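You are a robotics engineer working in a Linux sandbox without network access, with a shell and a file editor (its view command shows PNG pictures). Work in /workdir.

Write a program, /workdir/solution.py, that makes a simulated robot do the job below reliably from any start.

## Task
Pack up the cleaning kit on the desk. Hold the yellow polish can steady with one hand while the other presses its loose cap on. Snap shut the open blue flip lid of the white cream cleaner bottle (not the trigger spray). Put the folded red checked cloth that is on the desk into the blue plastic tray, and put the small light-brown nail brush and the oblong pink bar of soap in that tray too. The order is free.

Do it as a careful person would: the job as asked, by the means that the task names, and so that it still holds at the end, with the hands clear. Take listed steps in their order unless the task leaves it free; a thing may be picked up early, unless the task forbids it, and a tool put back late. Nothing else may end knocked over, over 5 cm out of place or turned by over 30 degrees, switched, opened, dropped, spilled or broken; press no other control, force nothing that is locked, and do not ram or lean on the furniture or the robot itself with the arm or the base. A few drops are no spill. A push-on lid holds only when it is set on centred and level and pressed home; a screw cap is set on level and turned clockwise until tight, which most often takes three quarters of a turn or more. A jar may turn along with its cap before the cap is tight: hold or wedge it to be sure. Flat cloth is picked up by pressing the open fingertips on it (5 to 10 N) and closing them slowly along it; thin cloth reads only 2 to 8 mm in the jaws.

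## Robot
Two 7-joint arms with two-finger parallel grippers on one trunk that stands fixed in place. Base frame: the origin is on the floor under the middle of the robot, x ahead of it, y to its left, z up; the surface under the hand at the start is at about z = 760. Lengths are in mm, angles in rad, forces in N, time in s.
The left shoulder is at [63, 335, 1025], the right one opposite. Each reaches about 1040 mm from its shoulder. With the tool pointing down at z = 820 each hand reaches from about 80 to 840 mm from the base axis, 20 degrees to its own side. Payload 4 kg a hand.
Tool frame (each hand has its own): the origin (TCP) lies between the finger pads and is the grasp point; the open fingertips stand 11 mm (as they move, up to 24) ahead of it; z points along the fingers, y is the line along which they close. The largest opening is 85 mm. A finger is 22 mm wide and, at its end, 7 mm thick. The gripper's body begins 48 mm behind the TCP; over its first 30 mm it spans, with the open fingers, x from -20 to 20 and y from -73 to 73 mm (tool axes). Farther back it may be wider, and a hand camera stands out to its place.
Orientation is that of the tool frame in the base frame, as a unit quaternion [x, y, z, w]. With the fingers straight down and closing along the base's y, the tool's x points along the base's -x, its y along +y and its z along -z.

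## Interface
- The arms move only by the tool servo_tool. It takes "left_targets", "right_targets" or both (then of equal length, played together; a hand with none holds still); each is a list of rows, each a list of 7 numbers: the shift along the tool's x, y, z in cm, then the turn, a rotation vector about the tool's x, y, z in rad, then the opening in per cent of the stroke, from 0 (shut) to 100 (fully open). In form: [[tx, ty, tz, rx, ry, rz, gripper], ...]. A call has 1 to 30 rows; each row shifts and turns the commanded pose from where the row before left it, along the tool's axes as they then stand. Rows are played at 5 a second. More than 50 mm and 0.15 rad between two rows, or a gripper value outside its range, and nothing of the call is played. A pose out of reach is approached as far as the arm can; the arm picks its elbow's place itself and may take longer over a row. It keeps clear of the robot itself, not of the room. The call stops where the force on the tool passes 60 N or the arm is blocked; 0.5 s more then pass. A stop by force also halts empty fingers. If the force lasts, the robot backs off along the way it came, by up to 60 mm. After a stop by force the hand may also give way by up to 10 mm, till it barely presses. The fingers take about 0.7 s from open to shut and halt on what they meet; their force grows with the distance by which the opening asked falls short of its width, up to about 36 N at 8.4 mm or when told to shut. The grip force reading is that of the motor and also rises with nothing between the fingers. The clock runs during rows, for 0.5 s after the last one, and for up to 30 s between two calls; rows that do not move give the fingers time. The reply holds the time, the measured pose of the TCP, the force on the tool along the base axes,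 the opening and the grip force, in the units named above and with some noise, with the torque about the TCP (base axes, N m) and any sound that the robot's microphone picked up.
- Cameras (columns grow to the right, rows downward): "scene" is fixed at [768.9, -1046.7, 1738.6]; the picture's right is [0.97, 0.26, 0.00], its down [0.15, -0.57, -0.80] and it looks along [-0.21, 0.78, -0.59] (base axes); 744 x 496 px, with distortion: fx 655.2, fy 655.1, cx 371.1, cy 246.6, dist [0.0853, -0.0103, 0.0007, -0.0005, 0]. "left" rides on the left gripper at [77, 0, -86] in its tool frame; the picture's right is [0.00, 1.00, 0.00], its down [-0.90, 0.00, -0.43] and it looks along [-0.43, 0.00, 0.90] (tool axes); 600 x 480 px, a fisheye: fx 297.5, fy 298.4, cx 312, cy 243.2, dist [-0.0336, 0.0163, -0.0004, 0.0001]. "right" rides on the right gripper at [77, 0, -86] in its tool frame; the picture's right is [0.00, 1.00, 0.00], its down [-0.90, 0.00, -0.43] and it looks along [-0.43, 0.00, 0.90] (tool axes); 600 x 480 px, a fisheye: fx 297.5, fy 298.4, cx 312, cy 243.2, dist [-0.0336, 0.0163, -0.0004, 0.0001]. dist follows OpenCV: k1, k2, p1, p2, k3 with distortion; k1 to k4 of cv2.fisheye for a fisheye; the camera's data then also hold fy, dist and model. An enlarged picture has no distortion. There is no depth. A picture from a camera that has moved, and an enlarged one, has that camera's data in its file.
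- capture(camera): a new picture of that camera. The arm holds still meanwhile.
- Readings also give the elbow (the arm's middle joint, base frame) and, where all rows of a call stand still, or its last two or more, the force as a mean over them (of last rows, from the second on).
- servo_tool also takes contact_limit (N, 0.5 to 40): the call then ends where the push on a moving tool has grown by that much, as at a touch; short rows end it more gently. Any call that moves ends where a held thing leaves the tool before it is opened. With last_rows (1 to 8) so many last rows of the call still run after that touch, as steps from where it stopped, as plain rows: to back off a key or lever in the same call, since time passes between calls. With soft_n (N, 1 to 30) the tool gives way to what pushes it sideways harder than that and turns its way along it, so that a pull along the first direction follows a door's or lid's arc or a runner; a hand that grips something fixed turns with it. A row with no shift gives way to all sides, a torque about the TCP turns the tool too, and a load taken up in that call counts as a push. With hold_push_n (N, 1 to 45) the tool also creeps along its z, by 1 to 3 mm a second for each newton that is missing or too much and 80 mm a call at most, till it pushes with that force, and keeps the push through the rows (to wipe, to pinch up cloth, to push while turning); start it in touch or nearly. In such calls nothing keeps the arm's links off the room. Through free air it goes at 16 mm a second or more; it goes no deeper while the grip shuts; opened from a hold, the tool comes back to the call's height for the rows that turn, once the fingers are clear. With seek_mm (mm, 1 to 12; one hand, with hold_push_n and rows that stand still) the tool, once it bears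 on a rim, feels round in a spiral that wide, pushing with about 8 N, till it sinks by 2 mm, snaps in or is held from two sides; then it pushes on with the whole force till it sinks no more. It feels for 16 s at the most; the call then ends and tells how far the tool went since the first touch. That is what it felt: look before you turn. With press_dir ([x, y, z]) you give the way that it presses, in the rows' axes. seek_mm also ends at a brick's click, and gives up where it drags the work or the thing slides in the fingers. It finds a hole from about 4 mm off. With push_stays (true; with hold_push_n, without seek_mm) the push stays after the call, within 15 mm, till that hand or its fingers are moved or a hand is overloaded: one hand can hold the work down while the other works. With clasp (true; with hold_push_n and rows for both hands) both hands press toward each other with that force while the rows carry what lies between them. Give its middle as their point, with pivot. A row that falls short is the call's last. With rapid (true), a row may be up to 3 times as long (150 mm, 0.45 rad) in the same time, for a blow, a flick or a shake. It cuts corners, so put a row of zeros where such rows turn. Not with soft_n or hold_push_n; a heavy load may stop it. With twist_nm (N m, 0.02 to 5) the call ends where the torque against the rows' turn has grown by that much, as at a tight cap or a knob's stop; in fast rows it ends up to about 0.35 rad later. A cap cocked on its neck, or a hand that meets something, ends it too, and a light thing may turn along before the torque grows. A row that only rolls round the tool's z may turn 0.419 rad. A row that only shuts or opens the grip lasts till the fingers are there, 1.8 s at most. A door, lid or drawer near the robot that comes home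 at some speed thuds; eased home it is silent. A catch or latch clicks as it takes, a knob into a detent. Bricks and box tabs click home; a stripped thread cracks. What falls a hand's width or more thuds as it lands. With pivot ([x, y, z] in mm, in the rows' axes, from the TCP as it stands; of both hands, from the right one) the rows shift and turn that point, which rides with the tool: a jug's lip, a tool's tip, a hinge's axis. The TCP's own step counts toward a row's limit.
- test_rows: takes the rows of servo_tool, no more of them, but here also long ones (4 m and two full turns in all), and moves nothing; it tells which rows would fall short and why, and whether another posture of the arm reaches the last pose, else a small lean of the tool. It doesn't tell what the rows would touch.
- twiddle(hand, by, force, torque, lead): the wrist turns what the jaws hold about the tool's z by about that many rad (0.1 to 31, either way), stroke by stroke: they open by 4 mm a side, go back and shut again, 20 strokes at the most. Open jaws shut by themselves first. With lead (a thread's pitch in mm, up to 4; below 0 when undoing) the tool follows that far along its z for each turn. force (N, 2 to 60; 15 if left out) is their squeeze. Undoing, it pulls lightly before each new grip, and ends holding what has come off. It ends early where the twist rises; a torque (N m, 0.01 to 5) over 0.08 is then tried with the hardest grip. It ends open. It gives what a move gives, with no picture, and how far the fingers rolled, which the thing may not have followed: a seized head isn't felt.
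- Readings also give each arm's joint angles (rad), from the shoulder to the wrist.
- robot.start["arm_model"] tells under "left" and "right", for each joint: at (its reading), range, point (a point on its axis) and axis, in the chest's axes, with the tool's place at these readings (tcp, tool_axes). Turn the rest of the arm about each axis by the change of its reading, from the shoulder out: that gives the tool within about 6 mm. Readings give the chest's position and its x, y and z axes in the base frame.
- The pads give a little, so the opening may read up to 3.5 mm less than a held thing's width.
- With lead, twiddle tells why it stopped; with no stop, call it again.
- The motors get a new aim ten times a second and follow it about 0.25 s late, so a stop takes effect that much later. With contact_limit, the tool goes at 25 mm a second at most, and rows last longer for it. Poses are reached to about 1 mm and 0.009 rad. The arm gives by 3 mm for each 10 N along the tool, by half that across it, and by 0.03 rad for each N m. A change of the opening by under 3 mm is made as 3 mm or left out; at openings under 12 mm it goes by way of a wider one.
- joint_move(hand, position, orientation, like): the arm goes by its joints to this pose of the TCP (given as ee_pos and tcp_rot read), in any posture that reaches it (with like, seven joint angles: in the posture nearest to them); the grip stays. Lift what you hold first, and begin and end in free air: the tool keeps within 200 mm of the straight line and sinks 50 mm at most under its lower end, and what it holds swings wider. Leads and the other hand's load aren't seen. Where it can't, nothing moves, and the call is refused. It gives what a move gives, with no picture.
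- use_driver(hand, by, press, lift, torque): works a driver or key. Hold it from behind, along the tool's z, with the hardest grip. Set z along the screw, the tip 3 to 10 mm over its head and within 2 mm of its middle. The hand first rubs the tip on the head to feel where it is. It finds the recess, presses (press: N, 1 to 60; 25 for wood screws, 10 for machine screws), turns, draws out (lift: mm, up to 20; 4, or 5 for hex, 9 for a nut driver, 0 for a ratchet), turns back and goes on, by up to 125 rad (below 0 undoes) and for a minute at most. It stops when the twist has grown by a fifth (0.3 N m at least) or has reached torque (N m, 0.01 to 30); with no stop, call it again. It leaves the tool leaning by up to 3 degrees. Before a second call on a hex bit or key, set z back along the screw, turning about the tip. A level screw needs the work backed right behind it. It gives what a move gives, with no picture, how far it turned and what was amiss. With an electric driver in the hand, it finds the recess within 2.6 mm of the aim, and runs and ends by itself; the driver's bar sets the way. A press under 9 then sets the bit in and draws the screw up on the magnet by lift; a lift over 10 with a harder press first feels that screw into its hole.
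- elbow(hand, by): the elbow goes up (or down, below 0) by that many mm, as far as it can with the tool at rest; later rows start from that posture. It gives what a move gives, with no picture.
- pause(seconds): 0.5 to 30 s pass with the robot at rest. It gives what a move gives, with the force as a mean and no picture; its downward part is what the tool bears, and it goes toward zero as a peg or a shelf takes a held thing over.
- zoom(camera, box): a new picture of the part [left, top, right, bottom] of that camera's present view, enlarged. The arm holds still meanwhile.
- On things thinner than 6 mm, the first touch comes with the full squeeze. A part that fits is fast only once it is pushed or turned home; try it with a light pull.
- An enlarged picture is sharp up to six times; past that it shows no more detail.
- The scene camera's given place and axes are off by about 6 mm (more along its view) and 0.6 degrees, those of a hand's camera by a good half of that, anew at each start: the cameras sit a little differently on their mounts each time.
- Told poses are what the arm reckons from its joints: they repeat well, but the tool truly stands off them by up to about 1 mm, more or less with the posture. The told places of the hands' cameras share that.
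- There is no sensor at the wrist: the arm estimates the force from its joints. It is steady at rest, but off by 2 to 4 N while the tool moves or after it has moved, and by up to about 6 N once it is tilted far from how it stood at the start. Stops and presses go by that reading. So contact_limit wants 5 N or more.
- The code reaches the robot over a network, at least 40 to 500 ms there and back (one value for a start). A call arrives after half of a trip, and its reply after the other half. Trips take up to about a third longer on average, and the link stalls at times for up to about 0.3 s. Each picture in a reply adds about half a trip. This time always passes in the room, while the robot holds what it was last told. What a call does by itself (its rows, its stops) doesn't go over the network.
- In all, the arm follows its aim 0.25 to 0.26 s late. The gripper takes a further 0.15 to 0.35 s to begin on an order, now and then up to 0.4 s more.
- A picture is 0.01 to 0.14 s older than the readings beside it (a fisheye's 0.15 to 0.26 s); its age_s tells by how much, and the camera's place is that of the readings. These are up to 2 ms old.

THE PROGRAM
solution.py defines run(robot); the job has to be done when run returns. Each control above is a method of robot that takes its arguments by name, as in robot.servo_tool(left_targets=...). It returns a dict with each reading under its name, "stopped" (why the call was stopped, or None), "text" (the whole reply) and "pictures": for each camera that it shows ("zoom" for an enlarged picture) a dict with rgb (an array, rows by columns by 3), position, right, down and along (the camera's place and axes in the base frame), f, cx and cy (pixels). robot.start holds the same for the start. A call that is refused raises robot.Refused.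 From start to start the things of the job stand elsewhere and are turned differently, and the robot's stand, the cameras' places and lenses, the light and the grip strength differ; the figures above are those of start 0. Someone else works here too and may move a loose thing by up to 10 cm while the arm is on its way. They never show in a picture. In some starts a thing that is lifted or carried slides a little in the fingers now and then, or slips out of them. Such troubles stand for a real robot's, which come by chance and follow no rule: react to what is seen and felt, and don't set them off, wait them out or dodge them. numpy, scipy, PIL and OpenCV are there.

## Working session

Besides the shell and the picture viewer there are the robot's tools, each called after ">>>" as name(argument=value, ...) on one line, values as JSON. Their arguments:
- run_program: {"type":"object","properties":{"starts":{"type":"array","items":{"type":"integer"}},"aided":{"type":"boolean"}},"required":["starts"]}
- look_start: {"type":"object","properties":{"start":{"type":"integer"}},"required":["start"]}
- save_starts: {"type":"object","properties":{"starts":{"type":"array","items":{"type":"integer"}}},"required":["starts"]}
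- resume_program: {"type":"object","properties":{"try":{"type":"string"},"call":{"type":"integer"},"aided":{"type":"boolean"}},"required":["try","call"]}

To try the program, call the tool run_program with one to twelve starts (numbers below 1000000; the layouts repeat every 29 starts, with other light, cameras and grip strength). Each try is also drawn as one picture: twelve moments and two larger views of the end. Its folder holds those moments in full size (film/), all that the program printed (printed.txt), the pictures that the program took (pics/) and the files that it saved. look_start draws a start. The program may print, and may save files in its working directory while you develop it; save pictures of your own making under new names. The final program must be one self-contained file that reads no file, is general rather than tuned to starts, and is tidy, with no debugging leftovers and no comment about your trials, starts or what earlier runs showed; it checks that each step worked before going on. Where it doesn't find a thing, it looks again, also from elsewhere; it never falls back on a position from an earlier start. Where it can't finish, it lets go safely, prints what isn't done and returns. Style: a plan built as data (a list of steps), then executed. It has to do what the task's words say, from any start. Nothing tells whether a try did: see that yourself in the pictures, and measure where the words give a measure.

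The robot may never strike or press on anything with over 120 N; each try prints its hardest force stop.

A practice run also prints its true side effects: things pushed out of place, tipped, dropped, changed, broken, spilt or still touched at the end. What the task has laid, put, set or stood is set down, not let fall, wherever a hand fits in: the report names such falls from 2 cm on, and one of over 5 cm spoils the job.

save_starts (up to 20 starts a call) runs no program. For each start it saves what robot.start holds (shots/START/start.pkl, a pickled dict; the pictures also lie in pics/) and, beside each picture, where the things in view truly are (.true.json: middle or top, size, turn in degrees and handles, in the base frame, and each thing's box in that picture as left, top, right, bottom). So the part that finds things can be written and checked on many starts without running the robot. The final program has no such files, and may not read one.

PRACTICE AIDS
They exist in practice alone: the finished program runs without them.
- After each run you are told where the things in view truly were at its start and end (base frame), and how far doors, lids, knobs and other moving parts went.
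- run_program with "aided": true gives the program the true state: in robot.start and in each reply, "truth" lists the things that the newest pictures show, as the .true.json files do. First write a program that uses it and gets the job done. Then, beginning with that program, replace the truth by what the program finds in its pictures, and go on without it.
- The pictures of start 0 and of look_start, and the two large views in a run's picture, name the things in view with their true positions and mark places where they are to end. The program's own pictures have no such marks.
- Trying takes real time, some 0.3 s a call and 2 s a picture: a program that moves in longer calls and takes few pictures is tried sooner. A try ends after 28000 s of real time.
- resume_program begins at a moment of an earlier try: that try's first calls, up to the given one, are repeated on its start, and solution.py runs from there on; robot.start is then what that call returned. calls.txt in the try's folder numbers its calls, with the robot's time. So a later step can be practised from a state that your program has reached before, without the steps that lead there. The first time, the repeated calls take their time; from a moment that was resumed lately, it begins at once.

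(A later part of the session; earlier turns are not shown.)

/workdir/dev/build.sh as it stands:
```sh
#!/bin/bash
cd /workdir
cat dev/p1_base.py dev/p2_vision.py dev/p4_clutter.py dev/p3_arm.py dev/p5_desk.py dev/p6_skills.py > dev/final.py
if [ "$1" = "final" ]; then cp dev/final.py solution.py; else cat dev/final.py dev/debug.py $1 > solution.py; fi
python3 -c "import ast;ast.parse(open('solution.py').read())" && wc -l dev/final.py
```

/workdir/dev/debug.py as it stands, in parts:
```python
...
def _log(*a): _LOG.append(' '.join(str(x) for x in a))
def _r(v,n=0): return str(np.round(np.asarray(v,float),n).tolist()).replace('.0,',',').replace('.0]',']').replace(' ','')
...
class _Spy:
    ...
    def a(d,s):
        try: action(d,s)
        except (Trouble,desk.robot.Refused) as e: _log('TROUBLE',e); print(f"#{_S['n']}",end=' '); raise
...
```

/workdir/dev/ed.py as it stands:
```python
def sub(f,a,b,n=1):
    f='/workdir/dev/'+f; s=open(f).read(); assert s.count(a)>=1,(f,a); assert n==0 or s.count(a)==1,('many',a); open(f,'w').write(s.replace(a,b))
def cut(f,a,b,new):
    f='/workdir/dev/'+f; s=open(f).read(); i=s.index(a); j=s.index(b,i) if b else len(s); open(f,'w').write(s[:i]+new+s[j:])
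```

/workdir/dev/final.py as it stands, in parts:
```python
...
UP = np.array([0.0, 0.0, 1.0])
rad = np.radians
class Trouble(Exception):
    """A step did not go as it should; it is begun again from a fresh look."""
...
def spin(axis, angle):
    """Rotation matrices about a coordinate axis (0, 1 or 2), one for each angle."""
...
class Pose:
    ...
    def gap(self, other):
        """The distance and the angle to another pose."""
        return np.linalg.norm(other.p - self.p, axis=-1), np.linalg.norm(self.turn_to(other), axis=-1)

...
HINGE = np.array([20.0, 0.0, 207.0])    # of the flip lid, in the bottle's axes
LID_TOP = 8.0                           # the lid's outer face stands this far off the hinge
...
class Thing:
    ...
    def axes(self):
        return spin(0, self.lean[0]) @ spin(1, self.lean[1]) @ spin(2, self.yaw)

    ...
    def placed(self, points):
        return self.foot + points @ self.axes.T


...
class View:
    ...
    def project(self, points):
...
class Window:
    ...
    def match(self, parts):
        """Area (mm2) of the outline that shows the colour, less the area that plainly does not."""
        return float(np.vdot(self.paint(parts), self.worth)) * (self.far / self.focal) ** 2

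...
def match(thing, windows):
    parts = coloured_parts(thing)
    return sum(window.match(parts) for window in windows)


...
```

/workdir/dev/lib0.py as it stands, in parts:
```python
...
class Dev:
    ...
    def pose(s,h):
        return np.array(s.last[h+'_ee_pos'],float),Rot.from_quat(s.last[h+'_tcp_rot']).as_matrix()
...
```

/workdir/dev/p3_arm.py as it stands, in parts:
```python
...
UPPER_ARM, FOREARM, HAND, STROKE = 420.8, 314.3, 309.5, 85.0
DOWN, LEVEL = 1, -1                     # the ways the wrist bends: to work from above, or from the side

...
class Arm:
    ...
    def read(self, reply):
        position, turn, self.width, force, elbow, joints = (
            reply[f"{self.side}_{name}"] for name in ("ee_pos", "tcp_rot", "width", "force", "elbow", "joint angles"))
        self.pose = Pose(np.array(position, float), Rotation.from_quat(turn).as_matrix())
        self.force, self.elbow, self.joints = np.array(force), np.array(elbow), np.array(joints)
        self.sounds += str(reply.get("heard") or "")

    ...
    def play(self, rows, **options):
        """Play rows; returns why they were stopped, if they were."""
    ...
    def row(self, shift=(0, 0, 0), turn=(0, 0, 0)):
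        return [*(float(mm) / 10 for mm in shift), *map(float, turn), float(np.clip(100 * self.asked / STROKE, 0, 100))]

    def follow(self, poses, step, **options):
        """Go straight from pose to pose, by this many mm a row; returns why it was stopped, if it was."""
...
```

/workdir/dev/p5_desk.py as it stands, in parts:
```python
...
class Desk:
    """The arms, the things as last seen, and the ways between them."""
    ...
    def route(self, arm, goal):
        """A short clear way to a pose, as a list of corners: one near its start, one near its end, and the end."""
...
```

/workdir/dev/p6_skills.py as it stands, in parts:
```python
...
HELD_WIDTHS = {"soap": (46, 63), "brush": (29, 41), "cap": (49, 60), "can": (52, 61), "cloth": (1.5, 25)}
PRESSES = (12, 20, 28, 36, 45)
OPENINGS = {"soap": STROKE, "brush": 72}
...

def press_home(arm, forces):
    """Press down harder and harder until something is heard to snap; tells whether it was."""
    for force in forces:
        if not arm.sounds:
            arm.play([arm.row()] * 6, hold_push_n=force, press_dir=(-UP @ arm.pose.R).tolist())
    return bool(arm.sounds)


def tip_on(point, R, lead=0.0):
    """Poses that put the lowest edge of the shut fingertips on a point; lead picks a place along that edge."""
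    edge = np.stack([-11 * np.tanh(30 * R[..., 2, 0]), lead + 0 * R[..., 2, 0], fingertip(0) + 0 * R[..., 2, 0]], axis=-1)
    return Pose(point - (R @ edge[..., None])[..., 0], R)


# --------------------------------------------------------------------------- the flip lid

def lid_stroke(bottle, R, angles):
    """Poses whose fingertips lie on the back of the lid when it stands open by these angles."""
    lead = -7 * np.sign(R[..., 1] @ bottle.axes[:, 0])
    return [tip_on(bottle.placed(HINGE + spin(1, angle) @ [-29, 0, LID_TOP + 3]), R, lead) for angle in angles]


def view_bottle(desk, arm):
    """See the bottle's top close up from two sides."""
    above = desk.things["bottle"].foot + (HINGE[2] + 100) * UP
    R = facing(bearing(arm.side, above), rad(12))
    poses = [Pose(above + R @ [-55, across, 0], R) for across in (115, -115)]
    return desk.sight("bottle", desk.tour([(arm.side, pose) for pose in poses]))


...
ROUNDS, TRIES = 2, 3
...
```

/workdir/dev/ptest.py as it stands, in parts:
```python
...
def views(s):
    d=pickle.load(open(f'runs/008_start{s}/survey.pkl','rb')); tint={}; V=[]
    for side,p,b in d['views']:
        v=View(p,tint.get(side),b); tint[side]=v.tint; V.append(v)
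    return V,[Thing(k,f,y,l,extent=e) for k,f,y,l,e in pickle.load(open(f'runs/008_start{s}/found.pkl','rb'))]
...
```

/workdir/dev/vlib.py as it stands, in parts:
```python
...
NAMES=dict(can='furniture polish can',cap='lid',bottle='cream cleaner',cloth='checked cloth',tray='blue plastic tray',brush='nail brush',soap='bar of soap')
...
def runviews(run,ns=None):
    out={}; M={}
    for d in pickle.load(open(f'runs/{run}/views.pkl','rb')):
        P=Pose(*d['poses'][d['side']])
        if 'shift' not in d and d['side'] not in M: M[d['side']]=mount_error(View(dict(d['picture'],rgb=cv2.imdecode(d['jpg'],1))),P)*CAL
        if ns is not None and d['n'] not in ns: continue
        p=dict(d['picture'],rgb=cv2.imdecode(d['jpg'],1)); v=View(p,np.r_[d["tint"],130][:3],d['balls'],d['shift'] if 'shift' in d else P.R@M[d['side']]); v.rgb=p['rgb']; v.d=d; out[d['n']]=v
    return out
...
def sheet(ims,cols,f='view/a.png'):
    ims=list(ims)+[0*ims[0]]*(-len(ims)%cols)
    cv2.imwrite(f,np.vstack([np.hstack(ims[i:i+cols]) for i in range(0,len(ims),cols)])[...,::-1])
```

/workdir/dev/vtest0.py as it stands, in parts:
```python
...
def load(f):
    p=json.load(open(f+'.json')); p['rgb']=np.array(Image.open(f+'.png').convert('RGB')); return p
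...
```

View /workdir/runs/013_start14/film.png

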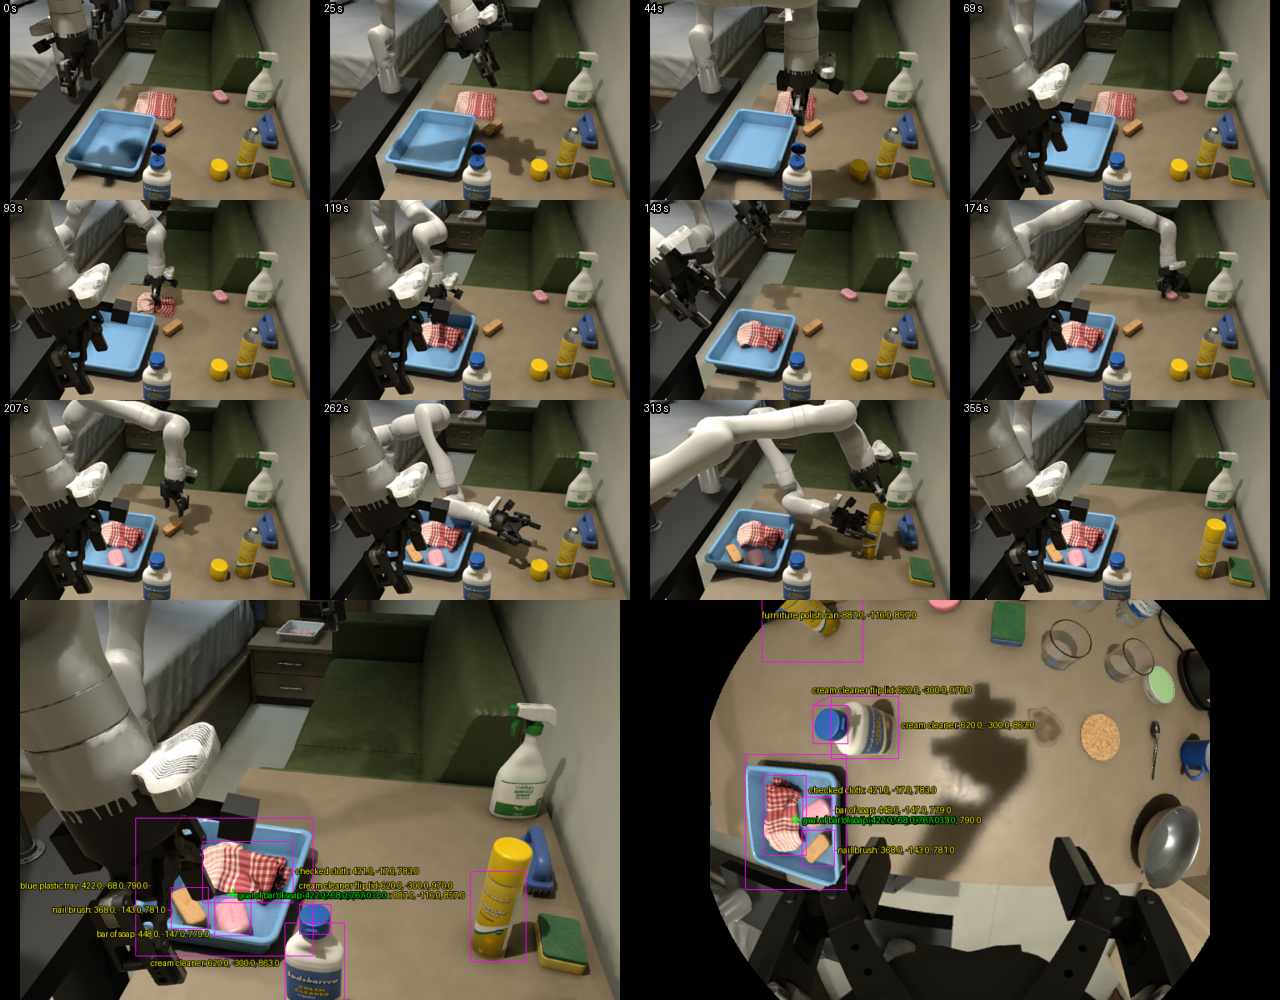

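```bash
cd /workdir; for s in 19 11 15; do grep -h -B7 -E 'HEARD click' runs/013_start$s/log.txt | cut -c1-150; echo; done; grep -h -B9 -E 'HEARD snap' runs/013_start19/log.txt | cut -c1-150;  grep -h -E 'HEARD (click|snap)' runs/01[12]*/log.txt | awk '{print $5,$8,$NF}' | sort | tr '\n' ';'
```

```text
#16 t37 r 2 [621.8,-249,1069.3] [-2,0] F[1,1,-1] w0.0 J[-0.2,0.9,0.1,1.6,-0.3]   
#17 t40 r 12 14 [621.9,-249.1,1013.8] [-2,0] F[0,-1,2] w0.0 J[-0.2,1,0.2,1.5,-0.3]   
#18 t45 r 22 15 [620.5,-298.3,1002] [-2,0] F[0,2,1] w0.0 J[-0.3,1.1,0.2,1.4,-0.2]   
#19 t47 r 6 12 [620.6,-298.7,1000] [-2,0] F[0,0,12] w0.0 J[-0.3,1.1,0.2,1.4,-0.2]   
#20 t49 r 6 20 [620.6,-298.8,999.8] [-2,0] F[-3,-0,20] w0.0 J[-0.3,1.1,0.2,1.4,-0.2]   
#21 t51 r 6 28 [620.5,-298.8,999.6] [-2,1] F[-4,-0,28] w0.0 J[-0.3,1.1,0.2,1.4,-0.2]   
#22 t53 r 6 36 [620.5,-298.9,999.5] [-2,1] F[-5,-1,37] w0.0 J[-0.3,1.1,0.2,1.4,-0.2]   
#23 t54 r 6 45 [621,-298.3,998.4] [-2,1] F[-7,-2,45] w0.0 J[-0.3,1.1,0.2,1.4,-0.2]  HEARD click 

   see#15 bottle 1 [571,-298] 93 lid78 q0.81 err[1,2] 3d z863 tilt0
#16 t46 r 2 [570.8,-249.3,1068.2] [-1,-0] F[-1,0,-0] w0.0 J[-0.3,1.1,0.1,1.5,-0.3]   
#17 t49 r 11 14 [572.2,-250.6,1014.4] [-2,-0] F[-1,-1,2] w0.0 J[-0.3,1.2,0.2,1.4,-0.3]   
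#18 t54 r 22 15 [570.4,-300.5,1002.6] [-1,-0] F[-0,-0,2] w0.0 J[-0.3,1.3,0.1,1.3,-0.2]   
#19 t56 r 6 12 [570.7,-300.4,1000.2] [-1,0] F[-3,-2,12] w0.0 J[-0.3,1.3,0.1,1.3,-0.2]   
#20 t58 r 6 20 [570.9,-300.4,999.9] [-1,0] F[-4,-2,21] w0.0 J[-0.3,1.3,0.1,1.3,-0.2]   
#21 t60 r 6 28 [571.6,-300.1,999.7] [-1,0] F[-5,-2,29] w0.0 J[-0.3,1.3,0.1,1.3,-0.2]   
#22 t62 r 6 36 [571.6,-299.6,998.5] [-1,0] F[-7,-3,36] w0.0 J[-0.3,1.3,0.1,1.3,-0.2]  HEARD click 

#12 t38 r 7 [561,-188.1,1054.9] [3,12] F[-0,-2,-0] w85.1 J[-0.3,1.4,0.2,1.2,-0.4]   
   see#13 bottle 2 [621,-299] 88 lid77 q0.84 err[1,1] -2d z863 tilt0
#14 t41 r 3 [621.5,-250,1069.4] [-2,0] F[-1,-1,0] w85.1 J[-0.2,0.9,0.2,1.6,-0.3]   
   see#15 bottle 1 [621,-299] 91 lid80 q0.82 err[1,1] 1d z863 tilt0
#16 t44 r 2 [621.6,-250,1069.2] [-2,0] F[-1,-1,0] w0.0 J[-0.2,0.9,0.2,1.6,-0.3]   
#17 t47 r 12 14 [621.4,-250.5,1013.3] [-2,0] F[-1,-1,-1] w0.0 J[-0.2,1,0.2,1.5,-0.3]   
#18 t52 r 22 15 [620.7,-300.5,1002.4] [-1,-0] F[-0,-0,0] w0.0 J[-0.3,1.1,0.2,1.4,-0.2]   
#19 t54 r 6 12 [621.2,-300.8,998.7] [-1,0] F[-3,-2,12] w0.0 J[-0.3,1.1,0.2,1.4,-0.2]  HEARD click 

#107 t253 r 6 12 [725.1,59,958.2] [15,23] F[-0,-2,12] w56.4 J[-0.2,0.7,0.3,1.1,-0.4]   [cap [-5,0,6] t1]
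#108 t255 r 6 20 [725.5,58.8,957.9] [15,23] F[-4,-2,20] w56.4 J[-0.2,0.7,0.3,1.1,-0.4]   [cap [-6,0,6] t1]
#109 t258 r 2 [724.8,58.6,958.7] [15,23] F[1,0,0] w85.1 J[-0.2,0.7,0.3,1.1,-0.4]   [cap [-5,0,6] t0]
#110 t259 r 5 [725.1,58.7,993] [15,22] F[-0,-0,-1] w85.1 J[-0.2,0.5,0.3,1.3,-0.4]   
#111 t260 r 3 [724.9,58.6,1014] [15,22] F[0,-1,-1] w85.1 J[-0.2,0.5,0.3,1.3,-0.4]   
#112 t262 r 2 [725,58.4,1014.4] [15,22] F[2,0,-0] w0.0 J[-0.2,0.5,0.3,1.3,-0.4]   
#113 t263 r 1 [726,58.7,1017.2] [15,22] F[2,1,-0] w0.0 J[-0.2,0.5,0.3,1.3,-0.4]   
#114 t266 r 9 6 [725.8,58.5,1003] [15,23] F[1,0,0] w0.0 J[-0.2,0.6,0.3,1.3,-0.4] STOP r9 touch  
#115 t267 r 6 20 [727.4,59.4,1001.6] [16,24] F[-2,-0,17] w0.0 J[-0.2,0.6,0.3,1.2,-0.4]   
#116 t269 r 6 28 [726.8,59.1,1001.1] [15,24] F[-4,-2,28] w0.0 J[-0.2,0.6,0.3,1.2,-0.4]  HEARD snap 
12 F[-2,-2,12] click;20 F[-2,-1,19] t0];20 F[-2,-1,20] click;20 F[-2,-1,21] click;20 F[-2,-2,20] click;20 F[-2,0,20] click;20 F[-5,-0,21] click;20 F[-5,-2,20] t0];20 F[-5,-3,18] t0];20 F[-6,2,20] t0];28 F[-3,-1,28] click;28 F[-4,-0,28] click;28 F[-4,-4,28] click;28 F[-5,-1,28] click;28 F[-5,-3,28] snap;28 F[-6,-1,27] snap;28 F[-6,-2,29] click;28 F[-6,-3,28] snap;28 F[-6,0,28] snap;28 F[-7,-2,28] snap;28 F[-8,-3,28] snap;36 F[-8,-2,36] click;
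```

```bash
cd /workdir; python3 - <<'E'
exec(open('/workdir/dev/ed.py').read())
sub('p6_skills.py','PRESSES = (12, 20, 28, 36, 45)','PRESSES = (12, 20, 28, 36, 45, 54)')
cut('p6_skills.py','def press_home','def tip_on','''def press_home(arm, forces):
    """Press down harder and harder until something is heard to snap; tells whether it was."""
    down = -UP @ arm.pose.R
    for force in forces:
        if arm.sounds:
            break
        if force <= MOST_PUSH:
            arm.play([arm.row()] * 6, hold_push_n=force, press_dir=down.tolist())
        else:
            step = down * force * GIVE / 8
            arm.play([arm.row(step)] * 8 + [arm.row()] * 3 + [arm.row(-step)] * 8)
    return bool(arm.sounds)


''')
sub('p3_arm.py','''DOWN, LEVEL = 1, -1 ''','''MOST_PUSH, GIVE = 45, 0.29              # the most that the arm holds by itself; the mm it gives for each N
DOWN, LEVEL = 1, -1 ''')
cut('p6_skills.py','def lid_stroke','def view_bottle','''def lid_stroke(bottle, R, angles):
    """Poses whose fingertips lie on the back of the lid when it stands open by these angles.  They
    work outward from its middle to its front as it comes down."""
    lead = -7 * np.sign(R[..., 1] @ bottle.axes[:, 0])
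    levers = np.interp(angles, rad([0, 45]), [36, 29])
    return [tip_on(bottle.placed(HINGE + spin(1, angle) @ [-lever, 0, LID_TOP + 3]), R, lead)
            for angle, lever in zip(angles, levers)]


''')
E
cat > dev/drop.py <<'E'

# ---- DEV: deliberate drops in mid-carry
import random
_DROPS=dict(soap=2,brush=2,cap=2,cloth=1); TRIES=4
_travel=Desk.travel
def _tv(self,arm,goal):
    k=arm.held
    if _DROPS.get(k,0)>0 and arm.pose.gap(goal)[0]>80 and not _S.get('putting'):
        _DROPS[k]-=1; got=[]; play=arm.play
        arm.play=lambda rows,**o: got.extend(rows); arm.follow(self.route(arm,goal),25); arm.play=play
        n=max(1,int(len(got)*random.uniform(.15,.9))); w=min(100,(arm.width+(12 if k!='cloth' else 45))/.85)
        rows=got[:n]+[r[:6]+[w] for r in got[n:n+4]]+[[0]*6+[w]]*4
        arm.play(rows); arm.play([arm.row()]*3); _log('DROP',k,n,len(got),_r(arm.pose.p)); raise Trouble('dropped '+k)
    return _travel(self,arm,goal)
Desk.travel=_tv
_pb=put_back
def put_back(desk,arm):
    _S['putting']=True
    try: _pb(desk,arm)
    finally: _S['putting']=False
E
dev/build.sh dev/drop.py
```

```text
1452 dev/final.py
```

>>> run_program(starts=[19,30,33,36,40], aided=true)

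```text
start 19: the program ran to its end; ended at 1185 s after 470 calls; force stops 0; side effects: seam brush was dropped, not set down; saddle soap was dropped, not set down; nail brush was let fall 8 cm into its place; bar of soap was let fall 8 cm into its place; picture: runs/014_start19/film.png
truly, at the start (base frame, mm): furniture polish can middle [845.0, 128.0, 857.0], turned 99.0 degrees; cream cleaner flip lid middle [620.0, -280.0, 987.0], turned to 80.0 degrees (shut 0.0, open 150.0); checked cloth middle [518.0, 227.0, 765.0], its own corners [[615.0, 131.0, 761.0], [603.0, 131.0, 768.0], [618.0, 173.0, 766.0], [614.0, 148.0, 764.0]], 25% lying open; blue plastic tray middle [469.0, -95.0, 790.0], turned 104.0 degrees; nail brush middle [869.0, -39.0, 777.0], turned -40.0 degrees; bar of soap middle [691.0, 283.0, 775.0], turned 29.0 degrees; cream cleaner middle [620.0, -300.0, 863.0], turned 0.0 degrees
truly, at the end (base frame, mm): furniture polish can middle [847.0, 128.0, 857.0], turned 102.0 degrees; cream cleaner flip lid middle [620.0, -300.0, 970.0], turned to -0.0 degrees (shut 0.0, open 150.0); checked cloth middle [536.0, 55.0, 799.0], its own corners [[566.0, 14.0, 772.0], [503.0, 29.0, 766.0], [507.0, 11.0, 765.0], [483.0, 3.0, 765.0]], 12% lying open; blue plastic tray middle [467.0, -71.0, 790.0], turned 98.0 degrees; nail brush middle [433.0, -112.0, 782.0], turned -145.0 degrees; bar of soap middle [499.0, -33.0, 779.0], turned -22.0 degrees; cream cleaner middle [620.0, -300.0, 863.0], turned 0.0 degrees
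truly, parts that move: cream cleaner flip lid turns from 0 (shut) to 150 (open) degrees: 80 at the start, -0 to 80 on the way, -0 at the end; spray bottle trigger turns from 0 (shut) to 20 (open) degrees: -0 at the start, -0 to -0 on the way, -0 at the end
#41 dropped cloth
#54 the cloth is out of reach
#70 the cloth is not where it was
#91 the cloth is not in the right hand, whose jaws read 32 mm
#112 dropped soap
#134 dropped soap
#151 the brush is not quite where it was
#189 dropped brush
#202 no grasp reaches the brush
#213 no grasp reaches the brush
#222 the cap can't be brought to the can
#254 dropped cap
#289 dropped cap
#355 the cloth is not in the left hand, whose jaws read 33 mm
#377 the cloth is not in the left hand, whose jaws read 32 mm
#399 the cloth is not in the left hand, whose jaws read 31 mm
#422 the cloth is not in the left hand, whose jaws read 32 mm
#434 no grasp reaches the brush
#445 no grasp reaches the brush
#456 no grasp reaches the brush
#468 no grasp reaches the brush
Not done: put the cloth in the tray; put the nail brush in the tray

start 30: the program ran to its end; ended at 1287 s after 482 calls; force stops 0; side effects: seam brush was dropped, not set down; saddle soap was dropped, not set down; nail brush was let fall 8 cm into its place; bar of soap was let fall 8 cm into its place; picture: runs/014_start30/film.png
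truly, at the start (base frame, mm): furniture polish can middle [797.0, 71.0, 857.0], turned -53.0 degrees; cream cleaner flip lid middle [620.0, -280.0, 987.0], turned to 80.0 degrees (shut 0.0, open 150.0); checked cloth middle [518.0, 227.0, 765.0], its own corners [[615.0, 131.0, 761.0], [603.0, 131.0, 768.0], [618.0, 173.0, 766.0], [614.0, 148.0, 764.0]], 25% lying open; blue plastic tray middle [577.0, -97.0, 790.0], turned -97.0 degrees; nail brush middle [783.0, 158.0, 777.0], turned -20.0 degrees; bar of soap middle [792.0, 360.0, 775.0], turned 75.0 degrees; cream cleaner middle [620.0, -300.0, 863.0], turned 0.0 degrees
truly, at the end (base frame, mm): furniture polish can middle [707.0, 72.0, 857.0], turned -52.0 degrees; cream cleaner flip lid middle [620.0, -300.0, 970.0], turned to -0.0 degrees (shut 0.0, open 150.0); checked cloth middle [528.0, 32.0, 808.0], its own corners [[576.0, -22.0, 765.0], [515.0, 2.0, 765.0], [486.0, -39.0, 765.0], [467.0, -32.0, 765.0]], 15% lying open; blue plastic tray middle [577.0, -97.0, 790.0], turned -97.0 degrees; nail brush middle [519.0, -87.0, 782.0], turned -53.0 degrees; bar of soap middle [655.0, -93.0, 779.0], turned -35.0 degrees; cream cleaner middle [620.0, -300.0, 863.0], turned 0.0 degrees
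truly, parts that move: cream cleaner flip lid turns from 0 (shut) to 150 (open) degrees: 80 at the start, -0 to 80 on the way, -0 at the end; spray bottle trigger turns from 0 (shut) to 20 (open) degrees: -0 at the start, -0 to -0 on the way, -0 at the end
#39 dropped cloth
#51 the cloth is out of reach
#62 the cloth is out of reach
#74 the cloth is out of reach
#95 dropped soap
#117 dropped brush
#142 dropped brush
#153 no grasp reaches the brush
#165 no grasp reaches the brush
#185 dropped cap
#216 the cap is not in the left hand, whose jaws read 68 mm
#246 the cap is not in the left hand, whose jaws read 68 mm
#277 the cap is not in the left hand, whose jaws read 68 mm
#286 the cloth is not where it was
#303 the cloth is not where it was
#312 the cloth is out of reach
#324 the cloth is out of reach
#335 no grasp reaches the brush
#347 no grasp reaches the brush
#357 no grasp reaches the brush
#369 no grasp reaches the brush
#384 the cap is not in the left hand, whose jaws read 68 mm
#414 the cap is not in the left hand, whose jaws read 68 mm
#445 the cap is not in the left hand, whose jaws read 68 mm
#476 the cap is not in the left hand, whose jaws read 67 mm
Not done: put the cloth in the tray; put the nail brush in the tray; press the cap on the can

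start 33: the program ran to its end; ended at 1192 s after 452 calls; force stops 0; side effects: seam brush was dropped, not set down; saddle soap was dropped, not set down; nail brush was let fall 9 cm into its place; bar of soap was let fall 9 cm into its place; picture: runs/014_start33/film.png
truly, at the start (base frame, mm): furniture polish can middle [798.0, 111.0, 857.0], turned -116.0 degrees; cream cleaner flip lid middle [570.0, -280.0, 987.0], turned to 80.0 degrees (shut 0.0, open 150.0); checked cloth middle [468.0, 227.0, 765.0], its own corners [[565.0, 131.0, 761.0], [553.0, 131.0, 768.0], [568.0, 173.0, 766.0], [564.0, 148.0, 764.0]], 25% lying open; blue plastic tray middle [483.0, -66.0, 790.0], turned 168.0 degrees; nail brush middle [722.0, 5.0, 777.0], turned -56.0 degrees; bar of soap middle [769.0, 200.0, 775.0], turned -178.0 degrees; cream cleaner middle [570.0, -300.0, 863.0], turned 0.0 degrees
truly, at the end (base frame, mm): furniture polish can middle [798.0, 111.0, 857.0], turned -116.0 degrees; cream cleaner flip lid middle [570.0, -300.0, 970.0], turned to -0.0 degrees (shut 0.0, open 150.0); checked cloth middle [494.0, 41.0, 800.0], its own corners [[556.0, 13.0, 776.0], [521.0, 27.0, 765.0], [558.0, -37.0, 765.0], [534.0, -66.0, 766.0]], 13% lying open; blue plastic tray middle [452.0, -81.0, 790.0], turned 156.0 degrees; nail brush middle [494.0, -186.0, 782.0], turned -112.0 degrees; bar of soap middle [498.0, -25.0, 780.0], turned 137.0 degrees; cream cleaner middle [570.0, -300.0, 863.0], turned 0.0 degrees; spray bottle trigger middle [894.0, 294.0, 985.0], turned to -0.0 degrees (shut 0.0, open 20.0); tumbler middle [770.0, -630.0, 806.0], turned 0.0 degrees
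truly, parts that move: cream cleaner flip lid turns from 0 (shut) to 150 (open) degrees: 80 at the start, -0 to 80 on the way, -0 at the end; spray bottle trigger turns from 0 (shut) to 20 (open) degrees: -0 at the start, -0 to -0 on the way, -0 at the end
#40 dropped cloth
#60 the cloth is not in the left hand, whose jaws read 29 mm
#83 the cloth is not in the left hand, whose jaws read 30 mm
#103 the cloth is not in the left hand, whose jaws read 29 mm
#126 dropped soap
#150 dropped brush
#171 the brush is nowhere to be seen
#190 no grasp reaches the brush
#202 no grasp reaches the brush
#220 dropped cap
#244 the can is nowhere to be seen
#264 the can is nowhere to be seen
#283 the can is nowhere to be seen
#283 the cloth is out of reach
#304 the cloth is not in the left hand, whose jaws read 30 mm
#315 the cloth is out of reach
#327 the cloth is out of reach
#338 no grasp reaches the brush
#350 no grasp reaches the brush
#361 no grasp reaches the brush
#372 no grasp reaches the brush
#391 the can is nowhere to be seen
#411 the can is nowhere to be seen
#431 the can is nowhere to be seen
#450 the can is nowhere to be seen
Not done: put the cloth in the tray; put the nail brush in the tray; press the cap on the can

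start 36: the program ran to its end; ended at 759 s after 304 calls; force stops 0; side effects: seam brush was dropped, not set down; nail brush was let fall 10 cm into its place; picture: runs/014_start36/film.png
truly, at the start (base frame, mm): furniture polish can middle [780.0, 29.0, 857.0], turned 167.0 degrees; cream cleaner flip lid middle [620.0, -280.0, 987.0], turned to 80.0 degrees (shut 0.0, open 150.0); checked cloth middle [518.0, 227.0, 765.0], its own corners [[615.0, 131.0, 761.0], [603.0, 131.0, 768.0], [618.0, 173.0, 766.0], [614.0, 148.0, 764.0]], 25% lying open; blue plastic tray middle [442.0, -87.0, 790.0], turned 177.0 degrees; nail brush middle [775.0, 178.0, 777.0], turned -149.0 degrees; bar of soap middle [836.0, 302.0, 775.0], turned 58.0 degrees
truly, at the end (base frame, mm): furniture polish can middle [780.0, 29.0, 857.0], turned 167.0 degrees; cream cleaner flip lid middle [620.0, -300.0, 970.0], turned to -0.0 degrees (shut 0.0, open 150.0); checked cloth middle [466.0, -39.0, 783.0], its own corners [[492.0, 23.0, 765.0], [511.0, 13.0, 768.0], [519.0, 36.0, 776.0], [528.0, 35.0, 776.0]], 15% lying open; blue plastic tray middle [442.0, -87.0, 790.0], turned 177.0 degrees; nail brush middle [577.0, 149.0, 777.0], turned 111.0 degrees; bar of soap middle [476.0, -159.0, 779.0], turned -63.0 degrees; cream cleaner middle [620.0, -300.0, 863.0], turned 0.0 degrees; lid middle [615.0, -241.0, 788.0], turned -113.0 degrees
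truly, parts that move: cream cleaner flip lid turns from 0 (shut) to 150 (open) degrees: 80 at the start, -0 to 80 on the way, -0 at the end; spray bottle trigger turns from 0 (shut) to 20 (open) degrees: -0 at the start, -0 to -0 on the way, -0 at the end
#39 dropped cloth
#80 dropped soap
#102 dropped soap
#143 dropped brush
#156 no grasp reaches the brush
#167 no grasp reaches the brush
#178 no grasp reaches the brush
#196 dropped cap
#212 the can can't be held where it is needed
#223 the can can't be held where it is needed
#235 the can can't be held where it is needed
#235 no grasp reaches the brush
#245 no grasp reaches the brush
#257 no grasp reaches the brush
#268 no grasp reaches the brush
#268 the can can't be held where it is needed
#279 the can can't be held where it is needed
#290 the can can't be held where it is needed
#302 the can can't be held where it is needed
Not done: put the nail brush in the tray; press the cap on the can

start 40: the program ran to its end; ended at 1231 s after 494 calls; force stops 0; side effects: polish/cap was dropped, not set down; seam brush was dropped, not set down; nail brush was let fall 8 cm into its place; picture: runs/014_start40/film.png
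truly, at the start (base frame, mm): furniture polish can middle [748.0, 25.0, 857.0], turned -160.0 degrees; cream cleaner flip lid middle [570.0, -280.0, 987.0], turned to 80.0 degrees (shut 0.0, open 150.0); checked cloth middle [468.0, 227.0, 765.0], its own corners [[565.0, 131.0, 761.0], [553.0, 131.0, 768.0], [568.0, 173.0, 766.0], [564.0, 148.0, 764.0]], 25% lying open; blue plastic tray middle [480.0, -96.0, 790.0], turned 72.0 degrees; nail brush middle [640.0, 302.0, 777.0], turned -178.0 degrees; bar of soap middle [825.0, 146.0, 775.0], turned 98.0 degrees; cream cleaner middle [570.0, -300.0, 863.0], turned 0.0 degrees
truly, at the end (base frame, mm): furniture polish can middle [679.0, 68.0, 857.0], turned -165.0 degrees; cream cleaner flip lid middle [570.0, -300.0, 970.0], turned to -0.0 degrees (shut 0.0, open 150.0); checked cloth middle [435.0, -73.0, 779.0], its own corners [[367.0, -19.0, 790.0], [375.0, -10.0, 778.0], [359.0, -63.0, 777.0], [365.0, -39.0, 776.0]], 15% lying open; blue plastic tray middle [480.0, -96.0, 790.0], turned 72.0 degrees; nail brush middle [495.0, -161.0, 783.0], turned 159.0 degrees; bar of soap middle [561.0, -106.0, 779.0], turned 162.0 degrees; cream cleaner middle [570.0, -300.0, 863.0], turned 0.0 degrees; lid middle [720.0, -511.0, 789.0], turned 112.0 degrees; spray bottle trigger middle [894.0, 294.0, 985.0], turned to -0.0 degrees (shut 0.0, open 20.0); tumbler middle [764.0, -623.0, 806.0], turned 6.0 degrees
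truly, parts that move: cream cleaner flip lid turns from 0 (shut) to 150 (open) degrees: 80 at the start, -0 to 80 on the way, -0 at the end; spray bottle trigger turns from 0 (shut) to 20 (open) degrees: -0 at the start, -0 to -0 on the way, -0 at the end
#40 dropped cloth
#75 the soap is not quite where it was
#97 dropped soap
#119 dropped soap
#161 dropped brush
#174 no grasp reaches the brush
#184 no grasp reaches the brush
#196 no grasp reaches the brush
#214 dropped cap
#248 dropped cap
#281 the cap is not in the right hand, whose jaws read 67 mm
#312 the cap is not in the right hand, whose jaws read 67 mm
#315 no grasp reaches the brush
#328 no grasp reaches the brush
#338 no grasp reaches the brush
#350 no grasp reaches the brush
#385 the yellow outline is not clear
#431 the cap is not in the right hand, whose jaws read 48 mm
#460 the right hand was stopped: r9 the force on the tool changed by as much as was asked
#489 the right hand was stopped: r9 the force on the tool changed by as much as was asked
Not done: put the nail brush in the tray; press the cap on the can
```

```bash
cd /workdir; dev/build.sh; python3 - <<'E'
import pickle,re,glob,numpy as np
N=dict(cap='lid',cloth='checked cloth',brush='nail brush',soap='bar of soap')
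for d in sorted(glob.glob('runs/014_*')):
    V=pickle.load(open(d+'/views.pkl','rb')); L=open(d+'/log.txt').read().split('\n'); print(d)
    for i,l in enumerate(L):
        if l.startswith('DROP'):
            k=l.split()[1]; n=int(re.match(r'#(\d+)',[x for x in L[:i] if x.startswith('#')][-1])[1])
            vs=[v for v in V if v['n']>n][:4]; t=vs[-1]['truth'][N[k]]
            see=next((x for x in L[i:] if re.match(rf'\s+see#\d+ {k} ',x)),'')
            print('  ',n,l,'->',t.get('centre'),'yaw',t.get('yaw'),'tilt',t.get('tilt'),'|',see.strip()[:70])
E
grep -h "HEARD click" -B1 runs/014_*/log.txt | grep click | cut -c1-90
```

```text
1452 dev/final.py
runs/014_start19
   41 DROP cloth 6 14 [523,-9,995] -> [519.0, 55.0, 802.0] yaw None tilt None | see#54 cloth 4 [529,59] 45  [150,164,30] err[10,4] z802 tiltNone
   112 DROP soap 10 18 [641,-18,880] -> [654.0, 59.0, 775.0] yaw -29.0 tilt 0 | see#124 soap 4 [654,59] 152  q0.78 err[0,0] 1d z775 tilt0
   134 DROP soap 8 14 [483,-77,865] -> [524.0, -37.0, 779.0] yaw -1.0 tilt 11 | see#147 soap 4 [522,-33] -3  q0.75 err[-2,4] -2d z779 tilt11
   189 DROP brush 16 20 [486,-171,863] -> [508.0, -159.0, 781.0] yaw -123.0 tilt 77 | see#202 brush 4 [656,-712] 27  q0.61 err[148,-553] -30d z781 tilt77
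   254 DROP cap 8 21 [820,94,953] -> [802.0, 14.0, 789.0] yaw -15.0 tilt 90 | see#271 cap 4 [802,17] 0  q0.73 err[0,3] z789 tilt90
   289 DROP cap 10 15 [846,272,1038] -> [894.0, 144.0, 786.0] yaw 144.0 tilt 0 | see#304 cap 4 [893,147] 0  q0.85 err[-1,3] z786 tilt0
runs/014_start30
   39 DROP cloth 7 16 [524,-5,995] -> [527.0, 32.0, 809.0] yaw None tilt None | see#51 cloth 4 [524,46] 30  [154,179,30] err[-3,14] z809 tiltNone
   95 DROP soap 18 22 [645,-143,860] -> [655.0, -93.0, 779.0] yaw -35.0 tilt 0 | see#106 soap 4 [654,-93] 142  q0.78 err[-1,0] -3d z779 tilt0
   117 DROP brush 7 20 [581,59,879] -> [638.0, 105.0, 777.0] yaw 10.0 tilt 0 | see#131 brush 4 [637,107] 10  q0.86 err[-1,2] -0d z777 tilt0
   142 DROP brush 11 14 [506,-128,862] -> [519.0, -87.0, 782.0] yaw -53.0 tilt 90 | see#153 brush 4 [660,-714] 180  q0.58 err[141,-627] 53d z782 tilt90
   185 DROP cap 8 14 [716,54,1026] -> [902.0, 125.0, 789.0] yaw -53.0 tilt 90 | see#201 cap 4 [903,130] 0  q0.81 err[1,5] z789 tilt90
runs/014_start33
   40 DROP cloth 6 12 [498,32,982] -> [494.0, 59.0, 804.0] yaw None tilt None | see#51 cloth 4 [501,65] 87  [133,201,30] err[7,6] z804 tiltNone
   126 DROP soap 14 23 [495,-53,883] -> [503.0, -36.0, 780.0] yaw 135.0 tilt 2 | see#139 soap 4 [505,-33] 136  q0.76 err[2,3] 1d z780 tilt2
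   150 DROP brush 12 16 [480,-159,864] -> [502.0, -184.0, 782.0] yaw -110.0 tilt 90 | see#162 brush 4 NONE {'centre': [502.0, -184.0, 782.0], 'yaw': -110.0,
   220 DROP cap 12 15 [798,110,1013] -> [797.0, 130.0, 952.0] yaw 46.0 tilt 28 | see#236 cap 4 NONE {'centre': [797.0, 130.0, 952.0], 'yaw': 46.0, 'til
runs/014_start36
   39 DROP cloth 3 12 [462,78,981] -> [469.0, 124.0, 775.0] yaw None tilt None | see#52 cloth 4 [476,140] 90  [136,180,30] err[7,16] z775 tiltNone
   80 DROP soap 7 27 [656,171,853] -> [697.0, 225.0, 775.0] yaw 29.0 tilt 11 | see#92 soap 4 [699,225] 28  q0.88 err[2,-0] -1d z775 tilt11
   102 DROP soap 3 20 [602,105,868] -> [660.0, 145.0, 775.0] yaw 8.0 tilt 11 | see#114 soap 4 [663,144] 8  q0.89 err[3,-1] 0d z775 tilt11
   143 DROP brush 9 23 [535,29,887] -> [577.0, 149.0, 777.0] yaw 111.0 tilt 77 | see#156 brush 4 [655,-718] 212  q0.61 err[78,-867] -79d z777 tilt77
   196 DROP cap 5 13 [776,-44,1019] -> [615.0, -241.0, 788.0] yaw -113.0 tilt 90 | see#212 cap 4 [620,-248] 0  q0.76 err[5,-7] z788 tilt90
runs/014_start40
   40 DROP cloth 6 17 [447,38,987] -> [466.0, 105.0, 771.0] yaw None tilt None | see#52 cloth 4 [475,101] 48  [121,215,30] err[9,-4] z771 tiltNone
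   97 DROP soap 4 19 [651,105,844] -> [690.0, 139.0, 775.0] yaw 111.0 tilt 0 | see#109 soap 4 [689,137] 110  q0.83 err[-1,-2] -1d z775 tilt0
   119 DROP soap 3 13 [570,35,886] -> [618.0, 69.0, 775.0] yaw 136.0 tilt 0 | see#132 soap 4 [617,67] 138  q0.82 err[-1,-2] 2d z775 tilt0
   161 DROP brush 17 21 [502,-160,862] -> [495.0, -161.0, 783.0] yaw 159.0 tilt 95 | see#174 brush 4 [605,-723] 14  q0.61 err[110,-562] 35d z783 tilt95
   214 DROP cap 11 13 [747,26,1013] -> [746.0, -43.0, 786.0] yaw 41.0 tilt 180 | see#230 cap 4 [747,-43] 0  q0.81 err[1,0] z786 tilt180
   248 DROP cap 2 17 [790,-135,886] -> [778.0, -32.0, 789.0] yaw -2.0 tilt 90 | see#264 cap 4 [774,-32] 0  q0.76 err[-4,0] z789 tilt90
#22 t55 r 6 36 [620.5,-305.9,998.5] [-2,1] F[-7,-2,37] w0.0 J[-0.3,1.1,0.2,1.4,-0.2]  HEAR
#19 t55 r 6 12 [619.1,-308.9,998.7] [-4,0] F[-2,-1,12] w0.0 J[-0.2,1.1,0.2,1.4,-0.2]  HEAR
#20 t54 r 6 20 [572.1,-309.5,998.1] [0,1] F[-2,1,20] w0.0 J[-0.3,1.3,0.2,1.3,-0.2]  HEARD 
#20 t54 r 6 20 [619,-309.2,998.6] [-4,0] F[-4,-0,21] w0.0 J[-0.3,1.1,0.2,1.4,-0.2]  HEARD 
#21 t56 r 6 28 [569.2,-310.1,998.5] [-3,0] F[-5,-3,28] w0.0 J[-0.3,1.3,0.2,1.3,-0.2]  HEAR
```

```bash
cd /workdir; ls runs/014_start19 runs/014_start19/film; python3 - <<'E'
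import cv2,numpy as np
ims=[cv2.imread(f'runs/014_start{s}/film.png')[600:,:640] for s in (19,30,33,36)]
cv2.imwrite('view/a.png',np.vstack([np.hstack(ims[:2]),np.hstack(ims[2:])]))
E
```

```text
runs/014_start19:
calls.txt
film
film.png
log.txt
pics
printed.txt
solution.py
views.pkl

runs/014_start19/film:
00_0s.png
01_38s.png
02_80s.png
03_138s.png
04_201s.png
05_291s.png
06_363s.png
07_502s.png
08_711s.png
09_882s.png
10_1035s.png
11_1185s.png
```

View /workdir/view/a.png

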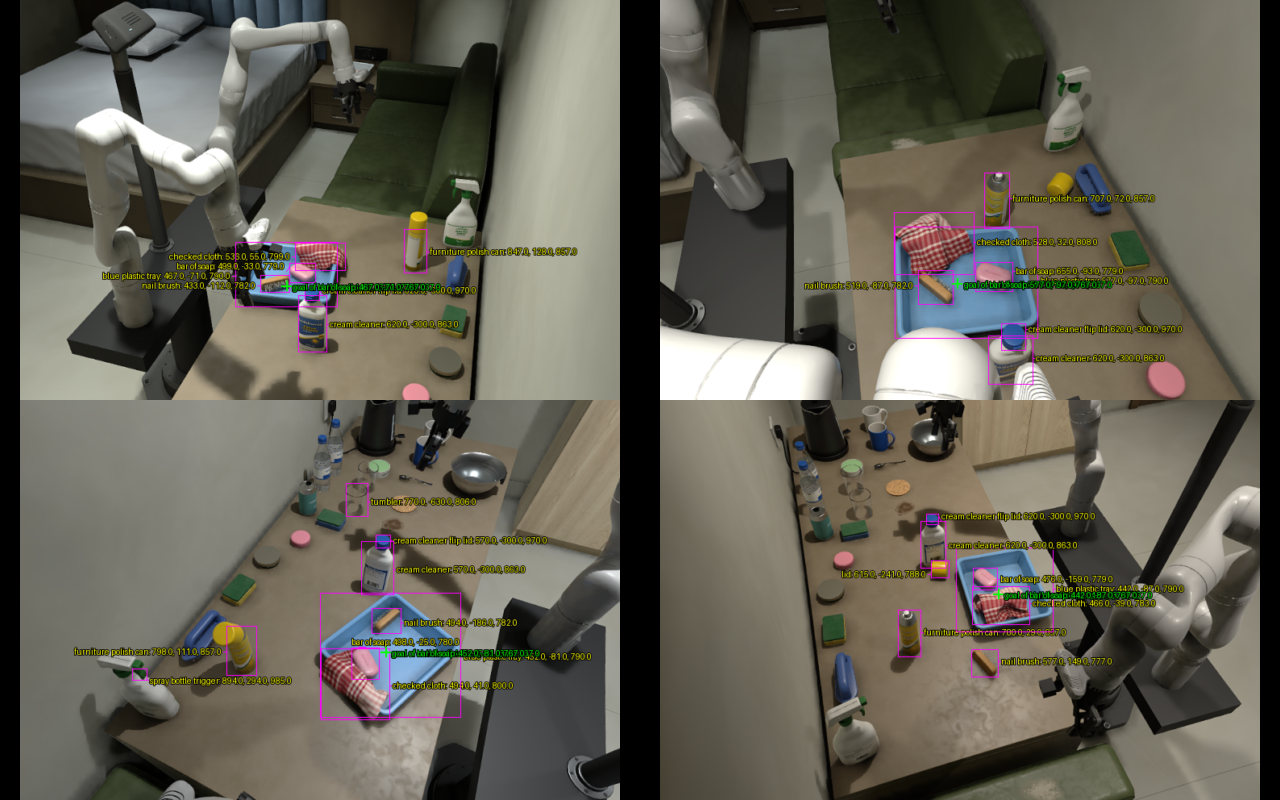

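```bash
cd /workdir; grep -h -B4 -A2 "left the tool" runs/011_start4/log.txt | cut -c1-170; cat > dev/v7.py <<'E'
# v7.py run:n:kind ... : plain crops round the true place in the 4 views up to call n
exec(open('dev/vlib.py').read())
ims=[]
for a in sys.argv[1:]:
    run,n,k,c=(a.split(':')+['4'])[:4]; ns=[d['n'] for d in pickle.load(open(f'runs/{run}/views.pkl','rb')) if d['n']<=int(n)][-int(c):]
    V=runviews(run,ns); ctr=np.array(V[ns[-1]].d['truth'][NAMES[k]]['centre'],float)
    for v in V.values():
        u=v.project(ctr); h=(130 if k!='cloth' else 330)*298/np.linalg.norm(ctr-v.origin); s=150/h
        ims.append(cv2.warpAffine(v.rgb,np.array([[s,0,75-s*u[0]],[0,s,75-s*u[1]]]),(150,150),flags=cv2.INTER_CUBIC))
sheet(ims,8)
E
python3 dev/v7.py 014_start19:202:brush 014_start30:153:brush 014_start36:156:brush 014_start40:174:brush 014_start19:271:cap 014_start30:201:cap 014_start36:212:cap 014_start40:230:cap 014_start19:304:cap 014_start33:236:cap 014_start19:54:cloth 014_start33:51:cloth
```

```text
   see#34 cloth 1 [478,235] 2  [174,186,30] err[10,8] z765 tiltNone
#35 t78 l 10 14 [477.4,235.3,804.5] [4,-0] F[1,-0,-2] w85.2 J[0.2,1.9,-0.2,0.6,-0.1]   
#36 t81 l 13 6 [477.5,234.9,773.6] [4,-0] F[0,1,3] w85.2 J[0.1,1.9,-0.2,0.6,-0.1] STOP r13 touch pose now l  
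#37 t82 l 3 8 [477.6,235.2,773] [4,0] F[-0,1,8] w85.6 J[0.1,1.9,-0.2,0.6,-0.1]   
#38 t86 l 23 8 [479.3,234.6,781] [4,0] F[0,0,1] w62.8 J[0.1,1.9,-0.2,0.6,-0.1] STOP r6 the held thing left the tool; the commanded pose is now the measured one  
TROUBLE the cloth is not in the left hand, whose jaws read 63 mm
== let_go left cpu7
```

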